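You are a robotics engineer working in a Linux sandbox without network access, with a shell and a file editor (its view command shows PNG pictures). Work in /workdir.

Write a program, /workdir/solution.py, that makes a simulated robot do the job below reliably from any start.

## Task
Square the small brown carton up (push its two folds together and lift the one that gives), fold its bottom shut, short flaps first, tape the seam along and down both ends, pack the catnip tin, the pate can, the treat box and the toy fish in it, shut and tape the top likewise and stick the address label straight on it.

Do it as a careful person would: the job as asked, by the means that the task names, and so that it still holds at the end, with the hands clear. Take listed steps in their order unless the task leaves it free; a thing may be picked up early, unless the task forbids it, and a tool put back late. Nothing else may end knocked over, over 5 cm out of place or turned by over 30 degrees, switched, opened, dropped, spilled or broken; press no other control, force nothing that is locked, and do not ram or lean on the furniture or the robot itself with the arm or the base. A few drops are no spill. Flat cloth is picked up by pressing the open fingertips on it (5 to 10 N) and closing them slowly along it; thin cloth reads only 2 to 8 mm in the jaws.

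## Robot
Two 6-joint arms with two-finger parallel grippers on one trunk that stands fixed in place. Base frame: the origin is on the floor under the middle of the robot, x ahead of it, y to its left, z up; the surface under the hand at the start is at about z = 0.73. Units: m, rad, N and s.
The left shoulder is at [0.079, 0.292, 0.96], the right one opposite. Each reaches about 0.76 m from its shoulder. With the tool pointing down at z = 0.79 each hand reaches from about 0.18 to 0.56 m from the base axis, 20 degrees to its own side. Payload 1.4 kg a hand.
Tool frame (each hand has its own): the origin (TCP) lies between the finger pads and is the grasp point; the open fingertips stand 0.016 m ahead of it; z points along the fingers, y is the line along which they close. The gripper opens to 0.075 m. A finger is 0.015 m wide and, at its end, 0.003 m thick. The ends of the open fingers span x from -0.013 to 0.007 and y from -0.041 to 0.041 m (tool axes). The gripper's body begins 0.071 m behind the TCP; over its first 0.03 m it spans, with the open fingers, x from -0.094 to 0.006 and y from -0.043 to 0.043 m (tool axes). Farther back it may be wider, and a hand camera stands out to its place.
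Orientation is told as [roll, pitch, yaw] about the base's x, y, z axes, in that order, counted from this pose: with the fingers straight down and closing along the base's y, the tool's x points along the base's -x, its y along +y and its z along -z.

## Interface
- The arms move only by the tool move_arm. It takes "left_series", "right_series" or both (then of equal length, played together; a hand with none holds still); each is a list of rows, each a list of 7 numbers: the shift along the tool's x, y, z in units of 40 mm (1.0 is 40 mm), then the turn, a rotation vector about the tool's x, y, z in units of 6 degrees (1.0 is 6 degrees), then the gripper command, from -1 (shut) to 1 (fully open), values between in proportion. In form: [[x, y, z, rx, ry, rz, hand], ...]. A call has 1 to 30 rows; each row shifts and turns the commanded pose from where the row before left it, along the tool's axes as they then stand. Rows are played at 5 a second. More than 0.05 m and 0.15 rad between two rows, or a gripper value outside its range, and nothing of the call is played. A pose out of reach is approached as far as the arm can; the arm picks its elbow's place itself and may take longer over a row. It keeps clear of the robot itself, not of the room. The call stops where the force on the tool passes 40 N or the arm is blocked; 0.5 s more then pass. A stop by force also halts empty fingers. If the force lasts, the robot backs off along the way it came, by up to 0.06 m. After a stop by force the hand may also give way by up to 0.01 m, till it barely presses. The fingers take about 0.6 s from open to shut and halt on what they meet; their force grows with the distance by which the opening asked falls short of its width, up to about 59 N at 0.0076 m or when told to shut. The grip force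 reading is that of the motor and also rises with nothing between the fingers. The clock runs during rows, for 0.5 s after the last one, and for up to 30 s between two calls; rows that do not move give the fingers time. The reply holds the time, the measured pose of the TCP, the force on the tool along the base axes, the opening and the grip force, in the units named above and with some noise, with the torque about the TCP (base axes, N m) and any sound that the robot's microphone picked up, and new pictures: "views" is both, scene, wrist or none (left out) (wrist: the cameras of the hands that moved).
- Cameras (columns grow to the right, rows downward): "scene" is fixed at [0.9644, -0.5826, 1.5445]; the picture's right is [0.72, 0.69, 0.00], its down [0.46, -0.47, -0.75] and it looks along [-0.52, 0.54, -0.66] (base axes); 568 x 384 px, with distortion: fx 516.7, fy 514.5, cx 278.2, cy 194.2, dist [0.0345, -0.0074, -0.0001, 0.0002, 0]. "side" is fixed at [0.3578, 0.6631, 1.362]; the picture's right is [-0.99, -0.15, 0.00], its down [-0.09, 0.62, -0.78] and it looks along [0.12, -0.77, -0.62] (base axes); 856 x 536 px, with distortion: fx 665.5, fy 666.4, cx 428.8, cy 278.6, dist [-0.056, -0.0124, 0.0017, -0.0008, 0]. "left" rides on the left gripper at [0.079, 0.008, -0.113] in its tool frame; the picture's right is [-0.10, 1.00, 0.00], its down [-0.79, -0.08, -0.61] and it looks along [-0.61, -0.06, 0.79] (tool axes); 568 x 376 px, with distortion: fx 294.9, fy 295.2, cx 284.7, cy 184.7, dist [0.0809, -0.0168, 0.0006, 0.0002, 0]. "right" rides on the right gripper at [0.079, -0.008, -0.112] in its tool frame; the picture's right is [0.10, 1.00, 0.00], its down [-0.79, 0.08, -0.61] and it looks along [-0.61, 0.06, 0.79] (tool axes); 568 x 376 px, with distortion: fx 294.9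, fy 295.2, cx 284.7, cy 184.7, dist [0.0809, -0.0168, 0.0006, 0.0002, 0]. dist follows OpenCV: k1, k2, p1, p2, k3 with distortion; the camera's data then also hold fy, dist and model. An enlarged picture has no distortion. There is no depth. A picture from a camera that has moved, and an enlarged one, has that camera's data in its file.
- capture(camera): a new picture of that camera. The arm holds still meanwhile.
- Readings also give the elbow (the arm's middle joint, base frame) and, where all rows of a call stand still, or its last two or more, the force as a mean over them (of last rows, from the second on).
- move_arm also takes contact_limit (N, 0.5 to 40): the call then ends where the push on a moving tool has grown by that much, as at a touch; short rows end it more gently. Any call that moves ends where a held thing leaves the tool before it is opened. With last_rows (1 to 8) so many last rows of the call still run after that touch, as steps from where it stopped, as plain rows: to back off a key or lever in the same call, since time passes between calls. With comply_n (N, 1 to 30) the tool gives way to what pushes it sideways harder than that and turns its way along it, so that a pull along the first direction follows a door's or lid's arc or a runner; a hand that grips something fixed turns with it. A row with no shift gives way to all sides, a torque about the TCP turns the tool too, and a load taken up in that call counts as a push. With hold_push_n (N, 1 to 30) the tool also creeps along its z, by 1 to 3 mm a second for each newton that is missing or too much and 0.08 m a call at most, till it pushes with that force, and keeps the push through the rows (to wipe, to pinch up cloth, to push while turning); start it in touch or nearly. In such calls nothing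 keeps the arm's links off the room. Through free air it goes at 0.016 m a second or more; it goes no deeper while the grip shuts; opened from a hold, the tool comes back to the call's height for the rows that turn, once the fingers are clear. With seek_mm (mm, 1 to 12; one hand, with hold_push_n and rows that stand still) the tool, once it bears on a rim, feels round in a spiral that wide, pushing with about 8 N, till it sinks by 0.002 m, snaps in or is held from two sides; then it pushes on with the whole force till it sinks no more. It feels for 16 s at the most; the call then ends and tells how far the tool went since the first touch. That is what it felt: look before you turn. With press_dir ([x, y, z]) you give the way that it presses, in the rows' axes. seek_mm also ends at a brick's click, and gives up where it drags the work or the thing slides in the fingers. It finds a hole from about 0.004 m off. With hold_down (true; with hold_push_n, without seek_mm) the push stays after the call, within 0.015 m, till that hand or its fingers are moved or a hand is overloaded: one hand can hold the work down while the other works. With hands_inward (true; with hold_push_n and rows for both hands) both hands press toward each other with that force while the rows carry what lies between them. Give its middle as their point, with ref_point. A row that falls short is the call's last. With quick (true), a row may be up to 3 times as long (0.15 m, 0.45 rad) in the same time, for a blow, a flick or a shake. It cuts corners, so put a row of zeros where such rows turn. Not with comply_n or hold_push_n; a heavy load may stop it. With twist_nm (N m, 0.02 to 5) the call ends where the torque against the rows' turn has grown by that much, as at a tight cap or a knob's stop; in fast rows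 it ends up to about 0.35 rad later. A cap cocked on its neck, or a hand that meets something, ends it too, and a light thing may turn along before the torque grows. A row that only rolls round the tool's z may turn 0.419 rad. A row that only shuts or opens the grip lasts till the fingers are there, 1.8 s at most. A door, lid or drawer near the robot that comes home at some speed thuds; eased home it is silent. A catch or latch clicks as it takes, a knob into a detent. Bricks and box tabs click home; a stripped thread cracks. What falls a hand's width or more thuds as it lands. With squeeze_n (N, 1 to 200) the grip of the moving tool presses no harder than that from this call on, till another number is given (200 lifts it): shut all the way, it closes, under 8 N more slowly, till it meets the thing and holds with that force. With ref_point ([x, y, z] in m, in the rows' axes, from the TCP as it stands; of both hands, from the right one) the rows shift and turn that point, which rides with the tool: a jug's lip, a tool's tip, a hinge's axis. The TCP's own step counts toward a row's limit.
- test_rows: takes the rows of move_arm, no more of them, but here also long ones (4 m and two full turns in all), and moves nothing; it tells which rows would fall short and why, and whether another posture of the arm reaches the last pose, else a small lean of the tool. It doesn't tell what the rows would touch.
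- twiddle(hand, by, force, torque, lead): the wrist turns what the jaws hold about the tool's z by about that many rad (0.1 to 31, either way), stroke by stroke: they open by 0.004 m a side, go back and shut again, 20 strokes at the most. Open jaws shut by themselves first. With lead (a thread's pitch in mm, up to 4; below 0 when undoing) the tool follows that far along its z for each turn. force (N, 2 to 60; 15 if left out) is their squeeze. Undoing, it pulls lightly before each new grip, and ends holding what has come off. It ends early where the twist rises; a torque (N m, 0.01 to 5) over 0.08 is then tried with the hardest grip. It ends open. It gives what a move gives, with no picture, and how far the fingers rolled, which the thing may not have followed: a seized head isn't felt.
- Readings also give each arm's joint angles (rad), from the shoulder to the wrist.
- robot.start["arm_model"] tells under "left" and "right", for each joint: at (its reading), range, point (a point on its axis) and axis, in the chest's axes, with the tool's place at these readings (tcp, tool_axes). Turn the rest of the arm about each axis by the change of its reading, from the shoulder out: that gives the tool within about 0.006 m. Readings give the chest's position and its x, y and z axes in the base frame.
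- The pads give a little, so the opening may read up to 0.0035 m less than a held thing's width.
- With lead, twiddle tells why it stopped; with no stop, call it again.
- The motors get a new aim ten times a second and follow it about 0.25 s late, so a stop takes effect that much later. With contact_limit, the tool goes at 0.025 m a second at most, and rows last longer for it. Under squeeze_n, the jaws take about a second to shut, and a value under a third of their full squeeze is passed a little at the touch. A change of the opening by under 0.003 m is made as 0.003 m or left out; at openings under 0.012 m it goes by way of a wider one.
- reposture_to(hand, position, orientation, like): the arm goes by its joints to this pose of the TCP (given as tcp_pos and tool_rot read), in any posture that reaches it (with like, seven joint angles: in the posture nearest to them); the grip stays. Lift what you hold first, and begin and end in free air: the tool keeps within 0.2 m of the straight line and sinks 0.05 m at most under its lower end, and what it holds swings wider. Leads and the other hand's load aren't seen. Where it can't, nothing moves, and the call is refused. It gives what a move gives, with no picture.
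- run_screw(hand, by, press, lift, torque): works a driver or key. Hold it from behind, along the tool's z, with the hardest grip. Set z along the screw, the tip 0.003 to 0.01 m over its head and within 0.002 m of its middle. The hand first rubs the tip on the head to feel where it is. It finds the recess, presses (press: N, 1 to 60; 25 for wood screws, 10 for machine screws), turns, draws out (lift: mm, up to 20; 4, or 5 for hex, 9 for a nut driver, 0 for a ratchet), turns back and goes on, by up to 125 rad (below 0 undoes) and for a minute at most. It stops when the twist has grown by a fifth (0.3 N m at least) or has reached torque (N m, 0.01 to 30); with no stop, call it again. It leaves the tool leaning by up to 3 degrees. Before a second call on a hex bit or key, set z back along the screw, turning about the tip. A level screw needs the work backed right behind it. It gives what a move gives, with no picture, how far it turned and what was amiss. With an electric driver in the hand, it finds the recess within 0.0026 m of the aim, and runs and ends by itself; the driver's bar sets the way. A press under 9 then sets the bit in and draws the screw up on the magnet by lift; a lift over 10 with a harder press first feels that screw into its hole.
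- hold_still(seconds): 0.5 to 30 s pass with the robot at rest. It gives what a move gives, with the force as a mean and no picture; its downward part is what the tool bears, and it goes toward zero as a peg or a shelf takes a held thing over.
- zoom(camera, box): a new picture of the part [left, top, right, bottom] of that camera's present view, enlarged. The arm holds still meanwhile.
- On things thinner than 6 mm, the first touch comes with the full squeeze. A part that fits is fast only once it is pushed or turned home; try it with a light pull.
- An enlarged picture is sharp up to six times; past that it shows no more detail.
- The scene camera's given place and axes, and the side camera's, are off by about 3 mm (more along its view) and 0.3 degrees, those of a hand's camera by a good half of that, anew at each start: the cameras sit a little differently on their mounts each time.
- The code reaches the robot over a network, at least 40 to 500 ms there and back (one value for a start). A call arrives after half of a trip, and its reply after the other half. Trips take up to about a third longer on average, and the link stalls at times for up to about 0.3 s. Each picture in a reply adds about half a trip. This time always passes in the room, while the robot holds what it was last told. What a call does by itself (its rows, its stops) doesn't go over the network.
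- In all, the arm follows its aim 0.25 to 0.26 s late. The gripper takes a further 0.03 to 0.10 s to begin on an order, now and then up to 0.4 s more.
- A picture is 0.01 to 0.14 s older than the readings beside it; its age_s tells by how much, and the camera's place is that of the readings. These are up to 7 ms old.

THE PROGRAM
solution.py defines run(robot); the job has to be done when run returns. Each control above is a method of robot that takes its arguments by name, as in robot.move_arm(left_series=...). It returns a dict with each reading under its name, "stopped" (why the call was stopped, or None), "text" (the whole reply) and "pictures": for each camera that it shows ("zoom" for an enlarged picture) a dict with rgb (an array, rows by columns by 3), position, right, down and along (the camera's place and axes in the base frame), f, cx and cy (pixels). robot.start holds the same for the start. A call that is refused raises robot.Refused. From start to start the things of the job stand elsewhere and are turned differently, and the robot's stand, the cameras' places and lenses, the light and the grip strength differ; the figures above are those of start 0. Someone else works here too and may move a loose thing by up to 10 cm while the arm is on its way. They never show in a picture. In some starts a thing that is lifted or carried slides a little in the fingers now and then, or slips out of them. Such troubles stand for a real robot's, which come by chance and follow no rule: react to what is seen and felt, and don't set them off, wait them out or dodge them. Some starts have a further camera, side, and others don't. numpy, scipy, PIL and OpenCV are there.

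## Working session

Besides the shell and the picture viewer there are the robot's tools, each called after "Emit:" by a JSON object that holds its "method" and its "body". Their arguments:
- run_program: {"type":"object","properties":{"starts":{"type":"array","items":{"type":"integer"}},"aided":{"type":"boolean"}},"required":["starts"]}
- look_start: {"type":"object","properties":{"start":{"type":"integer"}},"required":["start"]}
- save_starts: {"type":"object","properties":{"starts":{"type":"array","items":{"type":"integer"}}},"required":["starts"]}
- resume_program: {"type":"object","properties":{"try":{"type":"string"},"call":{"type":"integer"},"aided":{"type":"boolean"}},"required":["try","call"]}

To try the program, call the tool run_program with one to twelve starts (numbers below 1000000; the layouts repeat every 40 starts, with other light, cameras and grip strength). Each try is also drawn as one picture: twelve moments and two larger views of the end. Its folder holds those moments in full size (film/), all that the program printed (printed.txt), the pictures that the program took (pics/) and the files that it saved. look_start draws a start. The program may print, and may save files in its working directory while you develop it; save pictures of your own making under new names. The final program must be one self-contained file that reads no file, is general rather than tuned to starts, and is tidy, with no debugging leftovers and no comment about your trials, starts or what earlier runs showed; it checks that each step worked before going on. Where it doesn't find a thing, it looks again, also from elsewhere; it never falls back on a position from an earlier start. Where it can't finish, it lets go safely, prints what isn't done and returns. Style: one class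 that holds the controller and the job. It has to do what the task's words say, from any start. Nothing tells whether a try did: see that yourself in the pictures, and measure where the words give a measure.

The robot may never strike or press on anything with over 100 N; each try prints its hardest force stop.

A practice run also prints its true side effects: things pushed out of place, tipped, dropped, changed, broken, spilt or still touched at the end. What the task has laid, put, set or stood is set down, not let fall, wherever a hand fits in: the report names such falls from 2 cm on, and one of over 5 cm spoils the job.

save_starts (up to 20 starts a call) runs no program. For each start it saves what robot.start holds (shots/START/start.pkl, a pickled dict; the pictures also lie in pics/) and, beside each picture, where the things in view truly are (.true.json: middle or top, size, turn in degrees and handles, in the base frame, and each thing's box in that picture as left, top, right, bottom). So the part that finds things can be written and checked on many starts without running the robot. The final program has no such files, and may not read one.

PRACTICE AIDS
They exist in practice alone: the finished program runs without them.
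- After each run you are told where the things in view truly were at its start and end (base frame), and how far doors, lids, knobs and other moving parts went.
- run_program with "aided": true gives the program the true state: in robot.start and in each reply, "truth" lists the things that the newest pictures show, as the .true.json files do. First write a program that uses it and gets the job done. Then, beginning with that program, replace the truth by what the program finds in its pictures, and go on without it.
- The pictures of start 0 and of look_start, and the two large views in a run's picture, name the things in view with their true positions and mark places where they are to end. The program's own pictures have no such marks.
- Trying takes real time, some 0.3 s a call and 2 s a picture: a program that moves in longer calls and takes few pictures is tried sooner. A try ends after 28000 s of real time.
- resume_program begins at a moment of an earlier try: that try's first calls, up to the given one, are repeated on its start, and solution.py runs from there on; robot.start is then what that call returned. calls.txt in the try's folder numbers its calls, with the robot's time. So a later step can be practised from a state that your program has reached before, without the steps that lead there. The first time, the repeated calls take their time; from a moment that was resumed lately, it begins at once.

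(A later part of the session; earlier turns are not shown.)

Emit:
{"method": "run_program", "body": {"starts": [82,83,85,90,52,54,56,58,59,62,67,73]}}

```text
start 82: the program ran to its end; ended at 1675 s after 706 calls; force stops 0; side effects: none; picture: runs/072_start82/film.png
truly, at the start (base frame, m): small brown carton middle [0.445, 0.078, 0.734], turned -99.0 degrees; catnip tin middle [0.372, -0.208, 0.75], turned -87.0 degrees; small brown carton inside top [0.401, 0.085, 0.81], turned -99.0 degrees; pate can middle [0.292, -0.332, 0.747], turned 6.0 degrees; treat box middle [0.445, -0.271, 0.748], turned 17.0 degrees; toy fish middle [0.374, -0.374, 0.743], turned -131.0 degrees; address label middle [0.592, -0.35, 0.807], turned -67.0 degrees; small brown carton back bottom flap middle [0.333, -0.056, 0.743], turned to 0.0 degrees (shut 90.0, open 0.0); small brown carton front bottom flap middle [0.357, 0.092, 0.734], turned to 0.0 degrees (shut 90.0, open 0.0); small brown carton right bottom flap middle [0.333, -0.086, 0.736], turned to -0.0 degrees (shut 90.0, open 0.0); small brown carton left bottom flap middle [0.366, 0.121, 0.74], turned to 0.0 degrees (shut 90.0, open 0.0); small brown carton back wall middle [0.421, -0.07, 0.743], turned to 178.0 degrees (shut 90.0, open 0.0); small brown carton right wall middle [0.416, -0.1, 0.736], turned to 2.0 degrees (shut 90.0, open 0.0); small brown carton left wall middle [0.45, 0.108, 0.74], turned to 2.0 degrees (shut 90.0, open 0.0); small brown carton back top flap middle [0.509, -0.084, 0.743], turned to 0.0 degrees (shut 90.0, open 0.0); small brown carton right top flap middle [0.5, -0.113, 0.736], turned to -0.0 degrees (shut 90.0, open 0.0)
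truly, at the end (base frame, m): small brown carton middle [0.434, -0.016, 0.784], turned -156.0 degrees; catnip tin middle [0.438, 0.033, 0.756], turned -119.0 degrees; small brown carton inside top [0.402, 0.054, 0.74], turned -156.0 degrees; pate can middle [0.391, 0.012, 0.754], turned 168.0 degrees; treat box middle [0.397, 0.091, 0.754], turned -63.0 degrees; toy fish middle [0.329, 0.06, 0.75], turned -153.0 degrees; address label middle [0.419, 0.022, 0.837], turned -66.0 degrees
truly, parts that move: small brown carton back bottom flap turns from 90 (shut) to 0 (open) degrees: 0 at the start, -16.8 to 90.7 on the way, 90 at the end; small brown carton front bottom flap turns from 90 (shut) to 0 (open) degrees: 0 at the start, -4 to 90.7 on the way, 90 at the end; small brown carton right bottom flap turns from 90 (shut) to 0 (open) degrees: -0 at the start, -0 to 162.7 on the way, 89.7 at the end; small brown carton left bottom flap turns from 90 (shut) to 0 (open) degrees: 0 at the start, 0 to 161.4 on the way, 89.7 at the end; small brown carton back wall turns from 90 (shut) to 0 (open) degrees: 178 at the start, 45 to 178 on the way, 89.1 at the end; small brown carton right wall turns from 90 (shut) to 0 (open) degrees: 2 at the start, 2 to 91.1 on the way, 90.9 at the end; small brown carton left wall turns from 90 (shut) to 0 (open) degrees: 2 at the start, 2 to 135 on the way, 90.9 at the end; small brown carton back top flap turns from 90 (shut) to 0 (open) degrees: 0 at the start, -61.8 to 90.6 on the way, 90.5 at the end
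The carton is packed, taped and labelled.

start 83: the program ran to its end; ended at 1921 s after 716 calls; force stops 0; side effects: none; picture: runs/072_start83/film.png
truly, at the start (base frame, m): small brown carton middle [0.465, 0.194, 0.734], turned -53.0 degrees; catnip tin middle [0.339, -0.003, 0.75], turned 161.0 degrees; small brown carton inside top [0.429, 0.167, 0.81], turned -53.0 degrees; pate can middle [0.265, -0.176, 0.747], turned -85.0 degrees; treat box middle [0.436, -0.09, 0.748], turned -20.0 degrees; toy fish middle [0.292, -0.073, 0.743], turned 175.0 degrees; address label middle [0.565, -0.157, 0.807], turned -119.0 degrees; small brown carton left bottom flap middle [0.379, 0.167, 0.74], turned to 0.0 degrees (shut 90.0, open 0.0); small brown carton back bottom flap middle [0.483, 0.021, 0.743], turned to 0.0 degrees (shut 90.0, open 0.0); small brown carton left wall middle [0.447, 0.218, 0.74], turned to 2.0 degrees (shut 90.0, open 0.0); small brown carton front bottom flap middle [0.394, 0.141, 0.734], turned to 0.0 degrees (shut 90.0, open 0.0); small brown carton right bottom flap middle [0.504, -0.001, 0.736], turned to -0.0 degrees (shut 90.0, open 0.0); small brown carton left top flap middle [0.515, 0.269, 0.74], turned to 0.0 degrees (shut 90.0, open 0.0); label feeder middle [0.588, -0.17, 0.769], turned -119.0 degrees; small brown carton front top flap middle [0.537, 0.247, 0.734], turned to 0.0 degrees (shut 90.0, open 0.0); red tape gun middle [0.396, 0.45, 0.761], turned 5.0 degrees
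truly, at the end (base frame, m): small brown carton middle [0.445, -0.015, 0.784], turned -156.0 degrees; catnip tin middle [0.45, 0.033, 0.756], turned 127.0 degrees; small brown carton inside top [0.413, 0.055, 0.74], turned -156.0 degrees; pate can middle [0.401, 0.012, 0.754], turned 79.0 degrees; treat box middle [0.412, 0.091, 0.754], turned 115.0 degrees; toy fish middle [0.342, 0.063, 0.75], turned -155.0 degrees; address label middle [0.421, 0.026, 0.837], turned -66.0 degrees
truly, parts that move: small brown carton left bottom flap turns from 90 (shut) to 0 (open) degrees: 0 at the start, 0 to 159.7 on the way, 89.7 at the end; small brown carton back bottom flap turns from 90 (shut) to 0 (open) degrees: 0 at the start, -17.6 to 90.8 on the way, 90 at the end; small brown carton left wall turns from 90 (shut) to 0 (open) degrees: 2 at the start, 2 to 110.1 on the way, 89.3 at the end; small brown carton front bottom flap turns from 90 (shut) to 0 (open) degrees: 0 at the start, -3.1 to 90.7 on the way, 90 at the end; small brown carton right bottom flap turns from 90 (shut) to 0 (open) degrees: -0 at the start, -0.1 to 162 on the way, 89.7 at the end; small brown carton left top flap turns from 90 (shut) to 0 (open) degrees: 0 at the start, -61.7 to 160.4 on the way, 96.9 at the end; small brown carton front top flap turns from 90 (shut) to 0 (open) degrees: 0 at the start, -60.1 to 90.7 on the way, 90.6 at the end; small brown carton back wall turns from 90 (shut) to 0 (open) degrees: 178 at the start, 45 to 178 on the way, 90.7 at the end
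The carton is packed, taped and labelled.

start 85: the program ran to its end; ended at 1786 s after 693 calls; force stops 0; side effects: none; picture: runs/072_start85/film.png
truly, at the start (base frame, m): small brown carton middle [0.537, 0.112, 0.734], turned -97.0 degrees; catnip tin middle [0.411, -0.237, 0.75], turned -90.0 degrees; small brown carton inside top [0.493, 0.117, 0.81], turned -97.0 degrees; pate can middle [0.42, -0.315, 0.747], turned -177.0 degrees; treat box middle [0.526, -0.195, 0.748], turned -180.0 degrees; toy fish middle [0.528, -0.31, 0.743], turned 59.0 degrees; address label middle [0.658, -0.239, 0.807], turned -69.0 degrees; small brown carton back bottom flap middle [0.431, -0.027, 0.743], turned to 0.0 degrees (shut 90.0, open 0.0); small brown carton front bottom flap middle [0.449, 0.122, 0.734], turned to 0.0 degrees (shut 90.0, open 0.0); small brown carton left bottom flap middle [0.456, 0.152, 0.74], turned to 0.0 degrees (shut 90.0, open 0.0); small brown carton right bottom flap middle [0.432, -0.057, 0.736], turned to -0.0 degrees (shut 90.0, open 0.0); small brown carton back wall middle [0.52, -0.037, 0.743], turned to 178.0 degrees (shut 90.0, open 0.0); small brown carton left wall middle [0.54, 0.142, 0.74], turned to 2.0 degrees (shut 90.0, open 0.0); small brown carton right wall middle [0.516, -0.067, 0.736], turned to 2.0 degrees (shut 90.0, open 0.0); small brown carton back top flap middle [0.608, -0.047, 0.743], turned to 0.0 degrees (shut 90.0, open 0.0); small brown carton left top flap middle [0.625, 0.132, 0.74], turned to 0.0 degrees (shut 90.0, open 0.0)
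truly, at the end (base frame, m): small brown carton middle [0.451, -0.018, 0.784], turned -156.0 degrees; catnip tin middle [0.457, 0.032, 0.757], turned -104.0 degrees; small brown carton inside top [0.419, 0.052, 0.74], turned -156.0 degrees; pate can middle [0.41, 0.009, 0.753], turned -52.0 degrees; treat box middle [0.416, 0.089, 0.754], turned 117.0 degrees; toy fish middle [0.348, 0.058, 0.75], turned -153.0 degrees; address label middle [0.433, 0.02, 0.837], turned -66.0 degrees
truly, parts that move: small brown carton back bottom flap turns from 90 (shut) to 0 (open) degrees: 0 at the start, -14.9 to 90.7 on the way, 90 at the end; small brown carton front bottom flap turns from 90 (shut) to 0 (open) degrees: 0 at the start, -1.9 to 90.7 on the way, 90 at the end; small brown carton left bottom flap turns from 90 (shut) to 0 (open) degrees: 0 at the start, 0 to 162 on the way, 89.7 at the end; small brown carton right bottom flap turns from 90 (shut) to 0 (open) degrees: -0 at the start, -0 to 163.2 on the way, 89.7 at the end; small brown carton back wall turns from 90 (shut) to 0 (open) degrees: 178 at the start, 45.5 to 178 on the way, 91.2 at the end; small brown carton left wall turns from 90 (shut) to 0 (open) degrees: 2 at the start, 2 to 105.5 on the way, 88.8 at the end; small brown carton right wall turns from 90 (shut) to 0 (open) degrees: 2 at the start, 2 to 134.5 on the way, 88.8 at the end; small brown carton back top flap turns from 90 (shut) to 0 (open) degrees: 0 at the start, -60.6 to 90.6 on the way, 90.5 at the end
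The carton is packed, taped and labelled.

start 90: the program ran to its end; ended at 1720 s after 724 calls; force stops 0; side effects: none; picture: runs/072_start90/film.png
truly, at the start (base frame, m): small brown carton middle [0.483, 0.185, 0.734], turned -106.0 degrees; catnip tin middle [0.403, -0.113, 0.75], turned 77.0 degrees; small brown carton inside top [0.44, 0.197, 0.81], turned -106.0 degrees; pate can middle [0.391, -0.215, 0.747], turned 114.0 degrees; treat box middle [0.67, 0.013, 0.748], turned -162.0 degrees; toy fish middle [0.302, -0.079, 0.743], turned -103.0 degrees; address label middle [0.64, -0.14, 0.807], turned -84.0 degrees; small brown carton left bottom flap middle [0.41, 0.238, 0.74], turned to 0.0 degrees (shut 90.0, open 0.0); small brown carton front bottom flap middle [0.398, 0.21, 0.734], turned to 0.0 degrees (shut 90.0, open 0.0); small brown carton right bottom flap middle [0.351, 0.036, 0.736], turned to -0.0 degrees (shut 90.0, open 0.0); small brown carton right wall middle [0.432, 0.012, 0.736], turned to 2.0 degrees (shut 90.0, open 0.0); small brown carton back bottom flap middle [0.355, 0.066, 0.743], turned to 0.0 degrees (shut 90.0, open 0.0); small brown carton left wall middle [0.491, 0.214, 0.74], turned to 2.0 degrees (shut 90.0, open 0.0); small brown carton back wall middle [0.441, 0.041, 0.743], turned to 178.0 degrees (shut 90.0, open 0.0); small brown carton right top flap middle [0.514, -0.012, 0.736], turned to -0.0 degrees (shut 90.0, open 0.0); small brown carton back top flap middle [0.526, 0.016, 0.743], turned to 0.0 degrees (shut 90.0, open 0.0)
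truly, at the end (base frame, m): small brown carton middle [0.453, -0.017, 0.784], turned -155.0 degrees; catnip tin middle [0.456, 0.032, 0.756], turned 41.0 degrees; small brown carton inside top [0.421, 0.052, 0.74], turned -155.0 degrees; pate can middle [0.408, 0.012, 0.754], turned -80.0 degrees; treat box middle [0.419, 0.092, 0.754], turned 116.0 degrees; toy fish middle [0.349, 0.059, 0.75], turned 24.0 degrees; address label middle [0.431, 0.025, 0.837], turned -67.0 degrees; small brown carton back top flap middle [0.404, 0.087, 0.835], turned to 90.7 degrees (shut 90.0, open 0.0)
truly, parts that move: small brown carton left bottom flap turns from 90 (shut) to 0 (open) degrees: 0 at the start, 0 to 161 on the way, 89.7 at the end; small brown carton front bottom flap turns from 90 (shut) to 0 (open) degrees: 0 at the start, -7.1 to 90.8 on the way, 90 at the end; small brown carton right bottom flap turns from 90 (shut) to 0 (open) degrees: -0 at the start, -0 to 160.6 on the way, 89.9 at the end; small brown carton right wall turns from 90 (shut) to 0 (open) degrees: 2 at the start, 2 to 90 on the way, 89.9 at the end; small brown carton back bottom flap turns from 90 (shut) to 0 (open) degrees: 0 at the start, -16.1 to 90.8 on the way, 90 at the end; small brown carton left wall turns from 90 (shut) to 0 (open) degrees: 2 at the start, 2 to 135 on the way, 89.9 at the end; small brown carton back wall turns from 90 (shut) to 0 (open) degrees: 178 at the start, 45 to 178 on the way, 90.1 at the end; small brown carton right top flap turns from 90 (shut) to 0 (open) degrees: -0 at the start, -58.8 to 161.6 on the way, 97.4 at the end
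The carton is packed, taped and labelled.

start 52: the program ran to its end; ended at 1775 s after 752 calls; force stops 0; side effects: none; picture: runs/072_start52/film.png
truly, at the start (base frame, m): small brown carton middle [0.447, 0.195, 0.734], turned -74.0 degrees; catnip tin middle [0.365, -0.11, 0.75], turned -66.0 degrees; small brown carton inside top [0.404, 0.183, 0.81], turned -74.0 degrees; pate can middle [0.395, -0.232, 0.747], turned -44.0 degrees; treat box middle [0.522, -0.13, 0.748], turned -167.0 degrees; toy fish middle [0.527, -0.244, 0.743], turned 27.0 degrees; address label middle [0.623, -0.12, 0.807], turned -98.0 degrees; small brown carton left bottom flap middle [0.357, 0.201, 0.74], turned to 0.0 degrees (shut 90.0, open 0.0); small brown carton front bottom flap middle [0.361, 0.171, 0.734], turned to 0.0 degrees (shut 90.0, open 0.0); small brown carton left wall middle [0.438, 0.224, 0.74], turned to 2.0 degrees (shut 90.0, open 0.0); small brown carton back bottom flap middle [0.402, 0.027, 0.743], turned to 0.0 degrees (shut 90.0, open 0.0); small brown carton left top flap middle [0.52, 0.247, 0.74], turned to 0.0 degrees (shut 90.0, open 0.0); small brown carton front top flap middle [0.532, 0.219, 0.734], turned to 0.0 degrees (shut 90.0, open 0.0); small brown carton back wall middle [0.488, 0.051, 0.743], turned to 178.0 degrees (shut 90.0, open 0.0); small brown carton right bottom flap middle [0.414, -0.001, 0.736], turned to -0.0 degrees (shut 90.0, open 0.0); small brown carton right wall middle [0.496, 0.022, 0.736], turned to 2.0 degrees (shut 90.0, open 0.0)
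truly, at the end (base frame, m): small brown carton middle [0.444, -0.016, 0.784], turned -156.0 degrees; catnip tin middle [0.449, 0.035, 0.757], turned -102.0 degrees; small brown carton inside top [0.412, 0.054, 0.74], turned -156.0 degrees; pate can middle [0.403, 0.01, 0.753], turned 86.0 degrees; treat box middle [0.408, 0.088, 0.754], turned 116.0 degrees; toy fish middle [0.34, 0.056, 0.75], turned 25.0 degrees; address label middle [0.422, 0.023, 0.837], turned -66.0 degrees
truly, parts that move: small brown carton left bottom flap turns from 90 (shut) to 0 (open) degrees: 0 at the start, 0 to 162.4 on the way, 89.7 at the end; small brown carton front bottom flap turns from 90 (shut) to 0 (open) degrees: 0 at the start, -3.7 to 90.8 on the way, 90 at the end; small brown carton left wall turns from 90 (shut) to 0 (open) degrees: 2 at the start, 2 to 135 on the way, 89.2 at the end; small brown carton back bottom flap turns from 90 (shut) to 0 (open) degrees: 0 at the start, -16.8 to 90.7 on the way, 90 at the end; small brown carton left top flap turns from 90 (shut) to 0 (open) degrees: 0 at the start, -62.1 to 160.4 on the way, 96.8 at the end; small brown carton front top flap turns from 90 (shut) to 0 (open) degrees: 0 at the start, -60.1 to 90.7 on the way, 90.6 at the end; small brown carton back wall turns from 90 (shut) to 0 (open) degrees: 178 at the start, 45 to 178 on the way, 90.8 at the end; small brown carton right bottom flap turns from 90 (shut) to 0 (open) degrees: -0 at the start, -0 to 162.2 on the way, 89.7 at the end
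The carton is packed, taped and labelled.

start 54: the program ran to its end; ended at 1665 s after 708 calls; force stops 0; side effects: none; picture: runs/072_start54/film.png
truly, at the start (base frame, m): small brown carton middle [0.439, 0.073, 0.734], turned -112.0 degrees; catnip tin middle [0.268, -0.289, 0.75], turned -109.0 degrees; small brown carton inside top [0.398, 0.089, 0.81], turned -112.0 degrees; pate can middle [0.27, -0.375, 0.747], turned -157.0 degrees; treat box middle [0.349, -0.229, 0.748], turned -23.0 degrees; toy fish middle [0.414, -0.374, 0.743], turned 33.0 degrees; address label middle [0.552, -0.34, 0.807], turned -120.0 degrees; small brown carton back bottom flap middle [0.302, -0.034, 0.743], turned to 0.0 degrees (shut 90.0, open 0.0); small brown carton front bottom flap middle [0.357, 0.106, 0.734], turned to 0.0 degrees (shut 90.0, open 0.0); small brown carton right bottom flap middle [0.294, -0.063, 0.736], turned to -0.0 degrees (shut 90.0, open 0.0); small brown carton left bottom flap middle [0.371, 0.132, 0.74], turned to 0.0 degrees (shut 90.0, open 0.0); small brown carton back wall middle [0.384, -0.067, 0.743], turned to 178.0 degrees (shut 90.0, open 0.0); small brown carton right wall middle [0.373, -0.095, 0.736], turned to 2.0 degrees (shut 90.0, open 0.0); small brown carton left wall middle [0.45, 0.101, 0.74], turned to 2.0 degrees (shut 90.0, open 0.0); small brown carton back top flap middle [0.467, -0.099, 0.743], turned to 0.0 degrees (shut 90.0, open 0.0); small brown carton right top flap middle [0.452, -0.126, 0.736], turned to -0.0 degrees (shut 90.0, open 0.0)
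truly, at the end (base frame, m): small brown carton middle [0.441, -0.016, 0.784], turned -156.0 degrees; catnip tin middle [0.446, 0.033, 0.756], turned -145.0 degrees; small brown carton inside top [0.41, 0.054, 0.74], turned -156.0 degrees; pate can middle [0.398, 0.011, 0.754], turned -32.0 degrees; treat box middle [0.406, 0.089, 0.754], turned -64.0 degrees; address label middle [0.393, 0.08, 0.837], turned -66.0 degrees
truly, parts that move: small brown carton back bottom flap turns from 90 (shut) to 0 (open) degrees: 0 at the start, -16 to 90.7 on the way, 90 at the end; small brown carton front bottom flap turns from 90 (shut) to 0 (open) degrees: 0 at the start, -7 to 90.6 on the way, 90 at the end; small brown carton right bottom flap turns from 90 (shut) to 0 (open) degrees: -0 at the start, -0 to 159.8 on the way, 89.8 at the end; small brown carton left bottom flap turns from 90 (shut) to 0 (open) degrees: 0 at the start, 0 to 158.4 on the way, 89.7 at the end; small brown carton back wall turns from 90 (shut) to 0 (open) degrees: 178 at the start, 45.7 to 178 on the way, 90.7 at the end; small brown carton right wall turns from 90 (shut) to 0 (open) degrees: 2 at the start, 2 to 89.3 on the way, 89.3 at the end; small brown carton left wall turns from 90 (shut) to 0 (open) degrees: 2 at the start, 2 to 134.3 on the way, 89.3 at the end; small brown carton back top flap turns from 90 (shut) to 0 (open) degrees: 0 at the start, -61 to 90.7 on the way, 90.6 at the end
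The carton is packed, taped and labelled.

start 56: the program ran to its end; ended at 2009 s after 735 calls; force stops 0; side effects: none; picture: runs/072_start56/film.png
truly, at the start (base frame, m): small brown carton middle [0.437, 0.204, 0.734], turned -83.0 degrees; catnip tin middle [0.315, -0.108, 0.75], turned -179.0 degrees; small brown carton inside top [0.393, 0.199, 0.81], turned -83.0 degrees; pate can middle [0.387, -0.122, 0.747], turned -76.0 degrees; treat box middle [0.493, -0.12, 0.748], turned -170.0 degrees; toy fish middle [0.417, -0.216, 0.743], turned -131.0 degrees; address label middle [0.624, -0.155, 0.807], turned -126.0 degrees; small brown carton left bottom flap middle [0.349, 0.224, 0.74], turned to 0.0 degrees (shut 90.0, open 0.0); small brown carton front bottom flap middle [0.349, 0.194, 0.734], turned to 0.0 degrees (shut 90.0, open 0.0); small brown carton left wall middle [0.434, 0.234, 0.74], turned to 2.0 degrees (shut 90.0, open 0.0); small brown carton back bottom flap middle [0.367, 0.045, 0.743], turned to 0.0 degrees (shut 90.0, open 0.0); small brown carton left top flap middle [0.518, 0.244, 0.74], turned to 0.0 degrees (shut 90.0, open 0.0); small brown carton back wall middle [0.455, 0.055, 0.743], turned to 178.0 degrees (shut 90.0, open 0.0); small brown carton front top flap middle [0.526, 0.215, 0.734], turned to 0.0 degrees (shut 90.0, open 0.0); small brown carton right bottom flap middle [0.374, 0.015, 0.736], turned to -0.0 degrees (shut 90.0, open 0.0); small brown carton right wall middle [0.459, 0.025, 0.736], turned to 2.0 degrees (shut 90.0, open 0.0)
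truly, at the end (base frame, m): small brown carton middle [0.453, -0.015, 0.784], turned -157.0 degrees; catnip tin middle [0.456, 0.034, 0.756], turned 163.0 degrees; small brown carton inside top [0.422, 0.056, 0.74], turned -157.0 degrees; pate can middle [0.408, 0.012, 0.754], turned 82.0 degrees; treat box middle [0.42, 0.092, 0.754], turned 115.0 degrees; toy fish middle [0.351, 0.063, 0.75], turned -155.0 degrees; address label middle [0.427, 0.03, 0.837], turned -67.0 degrees
truly, parts that move: small brown carton left bottom flap turns from 90 (shut) to 0 (open) degrees: 0 at the start, 0 to 160.4 on the way, 89.7 at the end; small brown carton front bottom flap turns from 90 (shut) to 0 (open) degrees: 0 at the start, -1.1 to 90.5 on the way, 90 at the end; small brown carton left wall turns from 90 (shut) to 0 (open) degrees: 2 at the start, 2 to 135 on the way, 87.9 at the end; small brown carton back bottom flap turns from 90 (shut) to 0 (open) degrees: 0 at the start, -18.5 to 90.5 on the way, 90 at the end; small brown carton left top flap turns from 90 (shut) to 0 (open) degrees: 0 at the start, -61.8 to 161.6 on the way, 97.8 at the end; small brown carton back wall turns from 90 (shut) to 0 (open) degrees: 178 at the start, 45 to 178 on the way, 92.1 at the end; small brown carton front top flap turns from 90 (shut) to 0 (open) degrees: 0 at the start, -60.5 to 90.6 on the way, 90.5 at the end; small brown carton right bottom flap turns from 90 (shut) to 0 (open) degrees: -0 at the start, -0 to 158.6 on the way, 89.7 at the end
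The carton is packed, taped and labelled.

start 58: the program ran to its end; ended at 1904 s after 704 calls; force stops 1, the hardest at 40 N; side effects: none; picture: runs/072_start58/film.png
truly, at the start (base frame, m): small brown carton middle [0.515, 0.071, 0.734], turned -121.0 degrees; catnip tin middle [0.269, -0.251, 0.75], turned -81.0 degrees; small brown carton inside top [0.477, 0.095, 0.81], turned -121.0 degrees; pate can middle [0.377, -0.385, 0.747], turned 113.0 degrees; treat box middle [0.419, -0.216, 0.748], turned -70.0 degrees; toy fish middle [0.597, -0.151, 0.743], turned 67.0 degrees; address label middle [0.518, -0.365, 0.807], turned -58.0 degrees; small brown carton back bottom flap middle [0.361, -0.01, 0.743], turned to 0.0 degrees (shut 90.0, open 0.0); small brown carton front bottom flap middle [0.439, 0.118, 0.734], turned to 0.0 degrees (shut 90.0, open 0.0); small brown carton right bottom flap middle [0.348, -0.038, 0.736], turned to -0.0 degrees (shut 90.0, open 0.0); small brown carton left bottom flap middle [0.458, 0.141, 0.74], turned to 0.0 degrees (shut 90.0, open 0.0); small brown carton back wall middle [0.437, -0.057, 0.743], turned to 178.0 degrees (shut 90.0, open 0.0); small brown carton right wall middle [0.421, -0.082, 0.736], turned to 2.0 degrees (shut 90.0, open 0.0); small brown carton left wall middle [0.53, 0.097, 0.74], turned to 2.0 degrees (shut 90.0, open 0.0); red tape gun middle [0.414, 0.295, 0.761], turned 6.0 degrees; small brown carton right top flap middle [0.493, -0.127, 0.736], turned to -0.0 degrees (shut 90.0, open 0.0)
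truly, at the end (base frame, m): small brown carton middle [0.444, -0.017, 0.784], turned -156.0 degrees; catnip tin middle [0.448, 0.034, 0.757], turned -88.0 degrees; small brown carton inside top [0.412, 0.053, 0.74], turned -156.0 degrees; pate can middle [0.401, 0.009, 0.754], turned -100.0 degrees; treat box middle [0.405, 0.087, 0.754], turned -65.0 degrees; toy fish middle [0.337, 0.056, 0.75], turned 25.0 degrees; address label middle [0.421, 0.021, 0.837], turned -65.0 degrees
truly, parts that move: small brown carton back bottom flap turns from 90 (shut) to 0 (open) degrees: 0 at the start, -12.7 to 90.6 on the way, 90 at the end; small brown carton front bottom flap turns from 90 (shut) to 0 (open) degrees: 0 at the start, -3.4 to 90.7 on the way, 90 at the end; small brown carton right bottom flap turns from 90 (shut) to 0 (open) degrees: -0 at the start, -0 to 160 on the way, 89.8 at the end; small brown carton left bottom flap turns from 90 (shut) to 0 (open) degrees: 0 at the start, 0 to 162.8 on the way, 89.7 at the end; small brown carton back wall turns from 90 (shut) to 0 (open) degrees: 178 at the start, 45 to 178 on the way, 91.6 at the end; small brown carton right wall turns from 90 (shut) to 0 (open) degrees: 2 at the start, 2 to 91.6 on the way, 88.4 at the end; small brown carton left wall turns from 90 (shut) to 0 (open) degrees: 2 at the start, 2 to 135 on the way, 88.4 at the end; small brown carton right top flap turns from 90 (shut) to 0 (open) degrees: -0 at the start, -60.6 to 161.1 on the way, 97.2 at the end
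The carton is packed, taped and labelled.

start 59: the program ran to its end; ended at 1758 s after 703 calls; force stops 0; side effects: none; picture: runs/072_start59/film.png
truly, at the start (base frame, m): small brown carton middle [0.41, 0.14, 0.734], turned -90.0 degrees; catnip tin middle [0.317, -0.217, 0.75], turned -81.0 degrees; small brown carton inside top [0.365, 0.14, 0.81], turned -90.0 degrees; pate can middle [0.282, -0.295, 0.747], turned -84.0 degrees; treat box middle [0.436, -0.187, 0.748], turned 42.0 degrees; toy fish middle [0.593, -0.144, 0.743], turned -6.0 degrees; address label middle [0.54, -0.24, 0.807], turned -90.0 degrees; small brown carton left bottom flap middle [0.325, 0.17, 0.74], turned to 0.0 degrees (shut 90.0, open 0.0); small brown carton left wall middle [0.41, 0.17, 0.74], turned to 2.0 degrees (shut 90.0, open 0.0); small brown carton front bottom flap middle [0.321, 0.14, 0.734], turned to 0.0 degrees (shut 90.0, open 0.0); small brown carton left top flap middle [0.495, 0.17, 0.74], turned to 0.0 degrees (shut 90.0, open 0.0); small brown carton front top flap middle [0.499, 0.14, 0.734], turned to 0.0 degrees (shut 90.0, open 0.0); small brown carton back bottom flap middle [0.321, -0.01, 0.743], turned to 0.0 degrees (shut 90.0, open 0.0); small brown carton back wall middle [0.41, -0.01, 0.743], turned to 178.0 degrees (shut 90.0, open 0.0); red tape gun middle [0.439, 0.344, 0.761], turned 2.0 degrees; small brown carton right bottom flap middle [0.325, -0.04, 0.736], turned to -0.0 degrees (shut 90.0, open 0.0)
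truly, at the end (base frame, m): small brown carton middle [0.438, -0.019, 0.784], turned -156.0 degrees; catnip tin middle [0.443, 0.03, 0.757], turned -137.0 degrees; small brown carton inside top [0.407, 0.051, 0.74], turned -156.0 degrees; pate can middle [0.397, 0.006, 0.754], turned 81.0 degrees; treat box middle [0.405, 0.085, 0.754], turned 116.0 degrees; toy fish middle [0.335, 0.056, 0.75], turned 24.0 degrees; address label middle [0.419, 0.021, 0.837], turned -66.0 degrees
truly, parts that move: small brown carton left bottom flap turns from 90 (shut) to 0 (open) degrees: 0 at the start, 0 to 162.8 on the way, 89.7 at the end; small brown carton left wall turns from 90 (shut) to 0 (open) degrees: 2 at the start, 2 to 135 on the way, 88.9 at the end; small brown carton front bottom flap turns from 90 (shut) to 0 (open) degrees: 0 at the start, -3 to 90.7 on the way, 90 at the end; small brown carton left top flap turns from 90 (shut) to 0 (open) degrees: 0 at the start, -62 to 161.7 on the way, 97 at the end; small brown carton front top flap turns from 90 (shut) to 0 (open) degrees: 0 at the start, -60.1 to 90.7 on the way, 90.6 at the end; small brown carton back bottom flap turns from 90 (shut) to 0 (open) degrees: 0 at the start, -14.7 to 90.7 on the way, 90 at the end; small brown carton back wall turns from 90 (shut) to 0 (open) degrees: 178 at the start, 45 to 178 on the way, 91.1 at the end; small brown carton right bottom flap turns from 90 (shut) to 0 (open) degrees: -0 at the start, -0 to 161.6 on the way, 89.7 at the end
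The carton is packed, taped and labelled.

start 62: the program ran to its end; ended at 2010 s after 791 calls; force stops 0; side effects: none; picture: runs/072_start62/film.png
truly, at the start (base frame, m): small brown carton middle [0.367, 0.069, 0.734], turned -100.0 degrees; catnip tin middle [0.253, -0.225, 0.75], turned -23.0 degrees; small brown carton inside top [0.323, 0.077, 0.81], turned -100.0 degrees; pate can middle [0.333, -0.253, 0.747], turned -15.0 degrees; treat box middle [0.52, -0.175, 0.748], turned 89.0 degrees; toy fish middle [0.433, -0.327, 0.743], turned 84.0 degrees; address label middle [0.528, -0.309, 0.807], turned -77.0 degrees; small brown carton left bottom flap middle [0.288, 0.113, 0.74], turned to 0.0 degrees (shut 90.0, open 0.0); small brown carton front bottom flap middle [0.279, 0.084, 0.734], turned to 0.0 degrees (shut 90.0, open 0.0); small brown carton left wall middle [0.372, 0.099, 0.74], turned to 2.0 degrees (shut 90.0, open 0.0); small brown carton back bottom flap middle [0.254, -0.064, 0.743], turned to 0.0 degrees (shut 90.0, open 0.0); small brown carton back wall middle [0.342, -0.079, 0.743], turned to 178.0 degrees (shut 90.0, open 0.0); small brown carton right bottom flap middle [0.253, -0.094, 0.736], turned to -0.0 degrees (shut 90.0, open 0.0); small brown carton left top flap middle [0.456, 0.085, 0.74], turned to 0.0 degrees (shut 90.0, open 0.0); small brown carton right wall middle [0.337, -0.109, 0.736], turned to 2.0 degrees (shut 90.0, open 0.0); small brown carton front top flap middle [0.455, 0.054, 0.734], turned to 0.0 degrees (shut 90.0, open 0.0)
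truly, at the end (base frame, m): small brown carton middle [0.441, -0.019, 0.784], turned -155.0 degrees; catnip tin middle [0.448, 0.031, 0.757], turned -41.0 degrees; small brown carton inside top [0.41, 0.051, 0.74], turned -155.0 degrees; pate can middle [0.4, 0.011, 0.753], turned 131.0 degrees; treat box middle [0.407, 0.088, 0.754], turned 117.0 degrees; toy fish middle [0.335, 0.052, 0.75], turned 25.0 degrees; address label middle [0.416, 0.021, 0.837], turned -65.0 degrees
truly, parts that move: small brown carton left bottom flap turns from 90 (shut) to 0 (open) degrees: 0 at the start, 0 to 160.3 on the way, 89.7 at the end; small brown carton front bottom flap turns from 90 (shut) to 0 (open) degrees: 0 at the start, -5.5 to 90.7 on the way, 90 at the end; small brown carton left wall turns from 90 (shut) to 0 (open) degrees: 2 at the start, 2 to 135 on the way, 89.2 at the end; small brown carton back bottom flap turns from 90 (shut) to 0 (open) degrees: 0 at the start, -15.9 to 90.7 on the way, 90 at the end; small brown carton back wall turns from 90 (shut) to 0 (open) degrees: 178 at the start, 45 to 178 on the way, 90.8 at the end; small brown carton right bottom flap turns from 90 (shut) to 0 (open) degrees: -0 at the start, -0 to 159.8 on the way, 89.7 at the end; small brown carton left top flap turns from 90 (shut) to 0 (open) degrees: 0 at the start, -62.4 to 159.5 on the way, 96.3 at the end; small brown carton right wall turns from 90 (shut) to 0 (open) degrees: 2 at the start, 2 to 135 on the way, 89.2 at the end
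The carton is packed, taped and labelled.

start 67: the program ran to its end; ended at 1828 s after 698 calls; force stops 1, the hardest at 40 N; side effects: none; picture: runs/072_start67/film.png
truly, at the start (base frame, m): small brown carton middle [0.46, 0.14, 0.734], turned -90.0 degrees; catnip tin middle [0.387, -0.289, 0.75], turned -159.0 degrees; small brown carton inside top [0.415, 0.14, 0.81], turned -90.0 degrees; pate can middle [0.307, -0.297, 0.747], turned 83.0 degrees; treat box middle [0.467, -0.187, 0.748], turned -76.0 degrees; toy fish middle [0.47, -0.3, 0.743], turned 172.0 degrees; address label middle [0.59, -0.24, 0.807], turned -90.0 degrees; small brown carton right bottom flap middle [0.375, -0.04, 0.736], turned to -0.0 degrees (shut 90.0, open 0.0); small brown carton front bottom flap middle [0.371, 0.14, 0.734], turned to 0.0 degrees (shut 90.0, open 0.0); small brown carton left bottom flap middle [0.375, 0.17, 0.74], turned to 0.0 degrees (shut 90.0, open 0.0); small brown carton back bottom flap middle [0.371, -0.01, 0.743], turned to 0.0 degrees (shut 90.0, open 0.0); small brown carton right wall middle [0.46, -0.04, 0.736], turned to 2.0 degrees (shut 90.0, open 0.0); small brown carton back wall middle [0.46, -0.01, 0.743], turned to 178.0 degrees (shut 90.0, open 0.0); small brown carton left wall middle [0.46, 0.17, 0.74], turned to 2.0 degrees (shut 90.0, open 0.0); label feeder middle [0.616, -0.24, 0.769], turned -90.0 degrees; small brown carton right top flap middle [0.545, -0.04, 0.736], turned to -0.0 degrees (shut 90.0, open 0.0)
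truly, at the end (base frame, m): small brown carton middle [0.431, -0.016, 0.784], turned -155.0 degrees; catnip tin middle [0.438, 0.034, 0.757], turned 170.0 degrees; small brown carton inside top [0.398, 0.054, 0.74], turned -155.0 degrees; pate can middle [0.391, 0.01, 0.753], turned -105.0 degrees; treat box middle [0.398, 0.092, 0.754], turned 115.0 degrees; toy fish middle [0.329, 0.062, 0.75], turned -155.0 degrees; address label middle [0.411, 0.026, 0.837], turned -64.0 degrees
truly, parts that move: small brown carton right bottom flap turns from 90 (shut) to 0 (open) degrees: -0 at the start, -0 to 159.8 on the way, 89.7 at the end; small brown carton front bottom flap turns from 90 (shut) to 0 (open) degrees: 0 at the start, -3 to 90.7 on the way, 90 at the end; small brown carton left bottom flap turns from 90 (shut) to 0 (open) degrees: 0 at the start, 0 to 160.1 on the way, 89.7 at the end; small brown carton back bottom flap turns from 90 (shut) to 0 (open) degrees: 0 at the start, -16.2 to 90.7 on the way, 90 at the end; small brown carton right wall turns from 90 (shut) to 0 (open) degrees: 2 at the start, 2 to 90.8 on the way, 90.6 at the end; small brown carton back wall turns from 90 (shut) to 0 (open) degrees: 178 at the start, 45 to 178 on the way, 89.4 at the end; small brown carton left wall turns from 90 (shut) to 0 (open) degrees: 2 at the start, 2 to 135 on the way, 90.6 at the end; small brown carton right top flap turns from 90 (shut) to 0 (open) degrees: -0 at the start, -61 to 155.9 on the way, 94.4 at the end
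The carton is packed, taped and labelled.

start 73: the program ran to its end; ended at 2015 s after 736 calls; force stops 0; side effects: none; picture: runs/072_start73/film.png
truly, at the start (base frame, m): small brown carton middle [0.387, 0.122, 0.734], turned 25.0 degrees; catnip tin middle [0.283, -0.043, 0.75], turned 128.0 degrees; small brown carton inside top [0.406, 0.081, 0.81], turned 25.0 degrees; pate can middle [0.309, -0.148, 0.747], turned 113.0 degrees; treat box middle [0.429, -0.209, 0.748], turned -128.0 degrees; toy fish middle [0.437, -0.106, 0.743], turned -22.0 degrees; address label middle [0.535, -0.208, 0.807], turned -88.0 degrees; small brown carton left wall middle [0.359, 0.109, 0.74], turned to 2.0 degrees (shut 90.0, open 0.0); small brown carton left top flap middle [0.323, 0.186, 0.74], turned to 0.0 degrees (shut 90.0, open 0.0); small brown carton left bottom flap middle [0.395, 0.032, 0.74], turned to 0.0 degrees (shut 90.0, open 0.0); small brown carton front top flap middle [0.349, 0.202, 0.734], turned to 0.0 degrees (shut 90.0, open 0.0); small brown carton front bottom flap middle [0.424, 0.041, 0.734], turned to 0.0 degrees (shut 90.0, open 0.0); small brown carton back wall middle [0.522, 0.185, 0.743], turned to 178.0 degrees (shut 90.0, open 0.0); small brown carton back top flap middle [0.485, 0.266, 0.743], turned to 0.0 degrees (shut 90.0, open 0.0); small brown carton back bottom flap middle [0.56, 0.105, 0.743], turned to 0.0 degrees (shut 90.0, open 0.0); small brown carton right top flap middle [0.514, 0.275, 0.736], turned to -0.0 degrees (shut 90.0, open 0.0)
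truly, at the end (base frame, m): small brown carton middle [0.441, -0.02, 0.784], turned -154.0 degrees; catnip tin middle [0.445, 0.031, 0.756], turned 96.0 degrees; small brown carton inside top [0.408, 0.049, 0.74], turned -154.0 degrees; pate can middle [0.397, 0.009, 0.754], turned -80.0 degrees; treat box middle [0.406, 0.087, 0.754], turned 113.0 degrees; toy fish middle [0.339, 0.053, 0.75], turned 26.0 degrees; address label middle [0.423, 0.021, 0.837], turned -65.0 degrees
truly, parts that move: small brown carton left wall turns from 90 (shut) to 0 (open) degrees: 2 at the start, 2 to 135 on the way, 91 at the end; small brown carton left top flap turns from 90 (shut) to 0 (open) degrees: 0 at the start, -62 to 160.1 on the way, 97 at the end; small brown carton left bottom flap turns from 90 (shut) to 0 (open) degrees: 0 at the start, 0 to 158.6 on the way, 89.7 at the end; small brown carton front top flap turns from 90 (shut) to 0 (open) degrees: 0 at the start, -60.2 to 90.6 on the way, 90.6 at the end; small brown carton front bottom flap turns from 90 (shut) to 0 (open) degrees: 0 at the start, -5.5 to 90.6 on the way, 90 at the end; small brown carton back wall turns from 90 (shut) to 0 (open) degrees: 178 at the start, 45 to 178 on the way, 89 at the end; small brown carton back top flap turns from 90 (shut) to 0 (open) degrees: 0 at the start, -61.7 to 90.7 on the way, 90.6 at the end; small brown carton back bottom flap turns from 90 (shut) to 0 (open) degrees: 0 at the start, -12.9 to 90.6 on the way, 90 at the end
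The carton is packed, taped and labelled.
```

```bash
cd /workdir && cmp solution.py dev/final_072.py && wc solution.py && ls runs | tail -30 && ls runs/072_start54* runs/072_start54*/film
```

```text
  2550  16619 132658 solution.py
070_start49
070_start51
070_start57
070_start65
070_start68
070_start81
071_start108
071_start121
071_start146
071_start159
071_start191
071_start46
071_start48
071_start53
071_start75
071_start84
071_start87
071_start97
072_start52
072_start54
072_start56
072_start58
072_start59
072_start62
072_start67
072_start73
072_start82
072_start83
072_start85
072_start90
runs/072_start54:
calls.txt
film
film.png
pics
printed.txt
solution.py

runs/072_start54/film:
00_0s.png
01_34s.png
02_120s.png
03_177s.png
04_249s.png
05_405s.png
06_563s.png
07_865s.png
08_1014s.png
09_1188s.png
10_1471s.png
11_1665s.png
```

View /workdir/runs/072_start54/film.png

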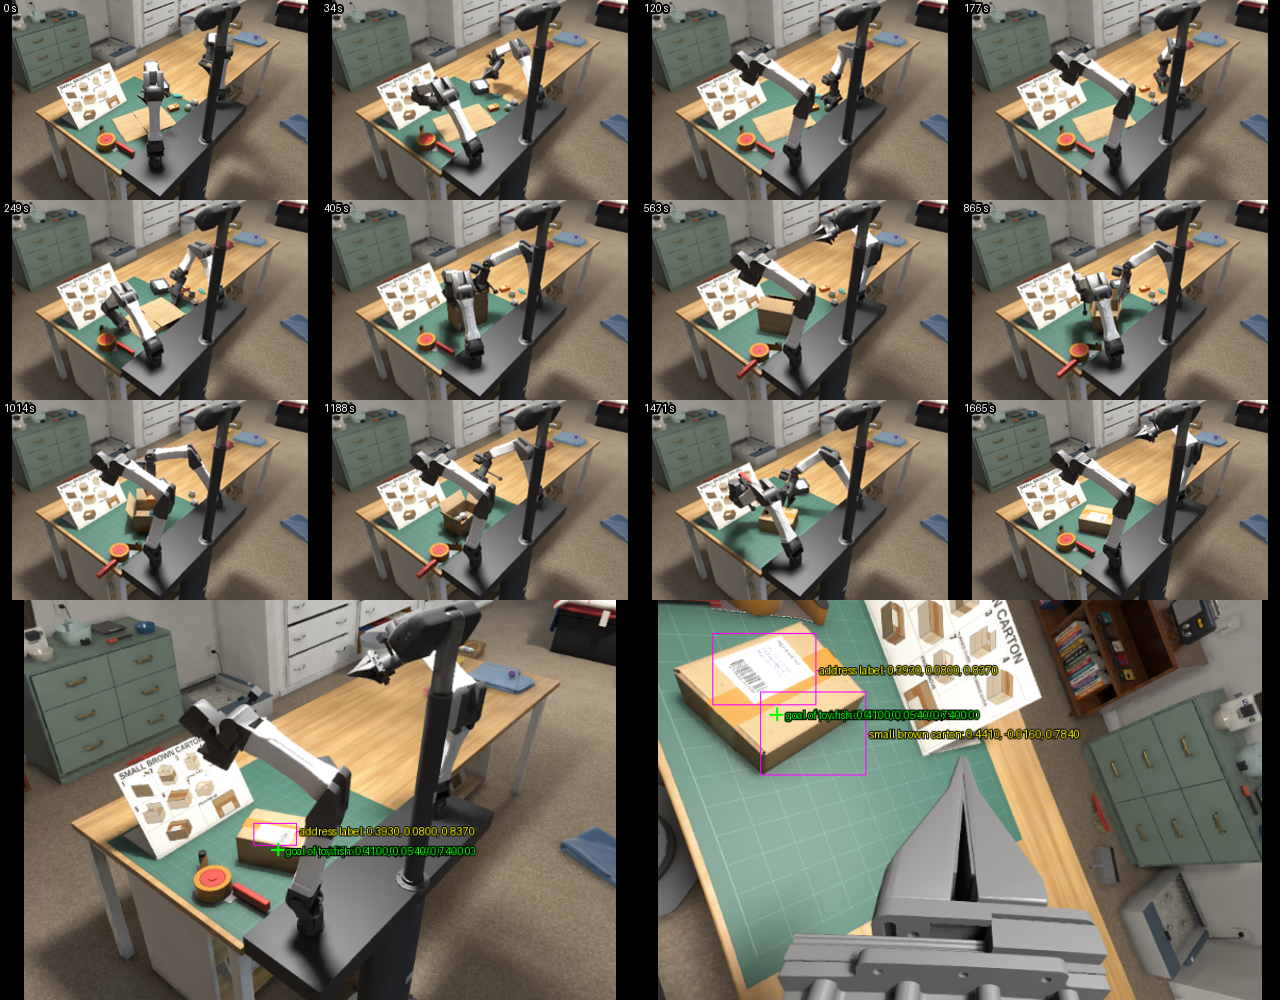

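```bash
cd /workdir && for s in 82 83 85 90 52 54 56 58 59 62 67 73; do echo "== $s: $(wc -l < runs/072_start$s/calls.txt) calls; $(ls runs/072_start$s/pics | wc -l) pics"; cat runs/072_start$s/printed.txt; tail -1 runs/072_start$s/calls.txt | cut -c1-200; done; head -20 runs/072_start54/calls.txt | cut -c1-250
```

```text
== 82: 706 calls; 222 pics
The carton is packed, taped and labelled.
706 1675.0 s move_arm
== 83: 716 calls; 224 pics
The carton is packed, taped and labelled.
716 1921.1 s move_arm
== 85: 693 calls; 222 pics
The carton is packed, taped and labelled.
693 1785.5 s move_arm
== 90: 724 calls; 226 pics
The carton is packed, taped and labelled.
724 1720.4 s move_arm
== 52: 752 calls; 236 pics
The carton is packed, taped and labelled.
752 1775.0 s move_arm
== 54: 708 calls; 226 pics
The carton is packed, taped and labelled.
708 1665.0 s move_arm
== 56: 735 calls; 224 pics
The carton is packed, taped and labelled.
735 2009.1 s move_arm
== 58: 704 calls; 218 pics
The carton is packed, taped and labelled.
704 1903.6 s move_arm
== 59: 703 calls; 230 pics
The carton is packed, taped and labelled.
703 1757.7 s move_arm
== 62: 791 calls; 250 pics
The carton is packed, taped and labelled.
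791 2009.9 s move_arm
== 67: 698 calls; 220 pics
The carton is packed, taped and labelled.
698 1827.5 s move_arm
== 73: 736 calls; 230 pics
The carton is packed, taped and labelled.
736 2015.0 s move_arm
1 5.4 s move_arm
2 6.2 s move_arm
3 7.1 s move_arm
4 9.8 s move_arm
5 10.6 s move_arm
6 11.5 s move_arm
7 15.9 s move_arm
8 16.7 s move_arm
9 17.6 s move_arm
10 19.2 s move_arm
11 20.1 s move_arm
12 20.9 s move_arm
13 27.6 s move_arm
14 28.6 s move_arm
15 29.4 s move_arm
16 30.3 s move_arm
17 33.8 s move_arm
18 34.6 s move_arm
19 35.5 s move_arm
20 37.5 s move_arm
```

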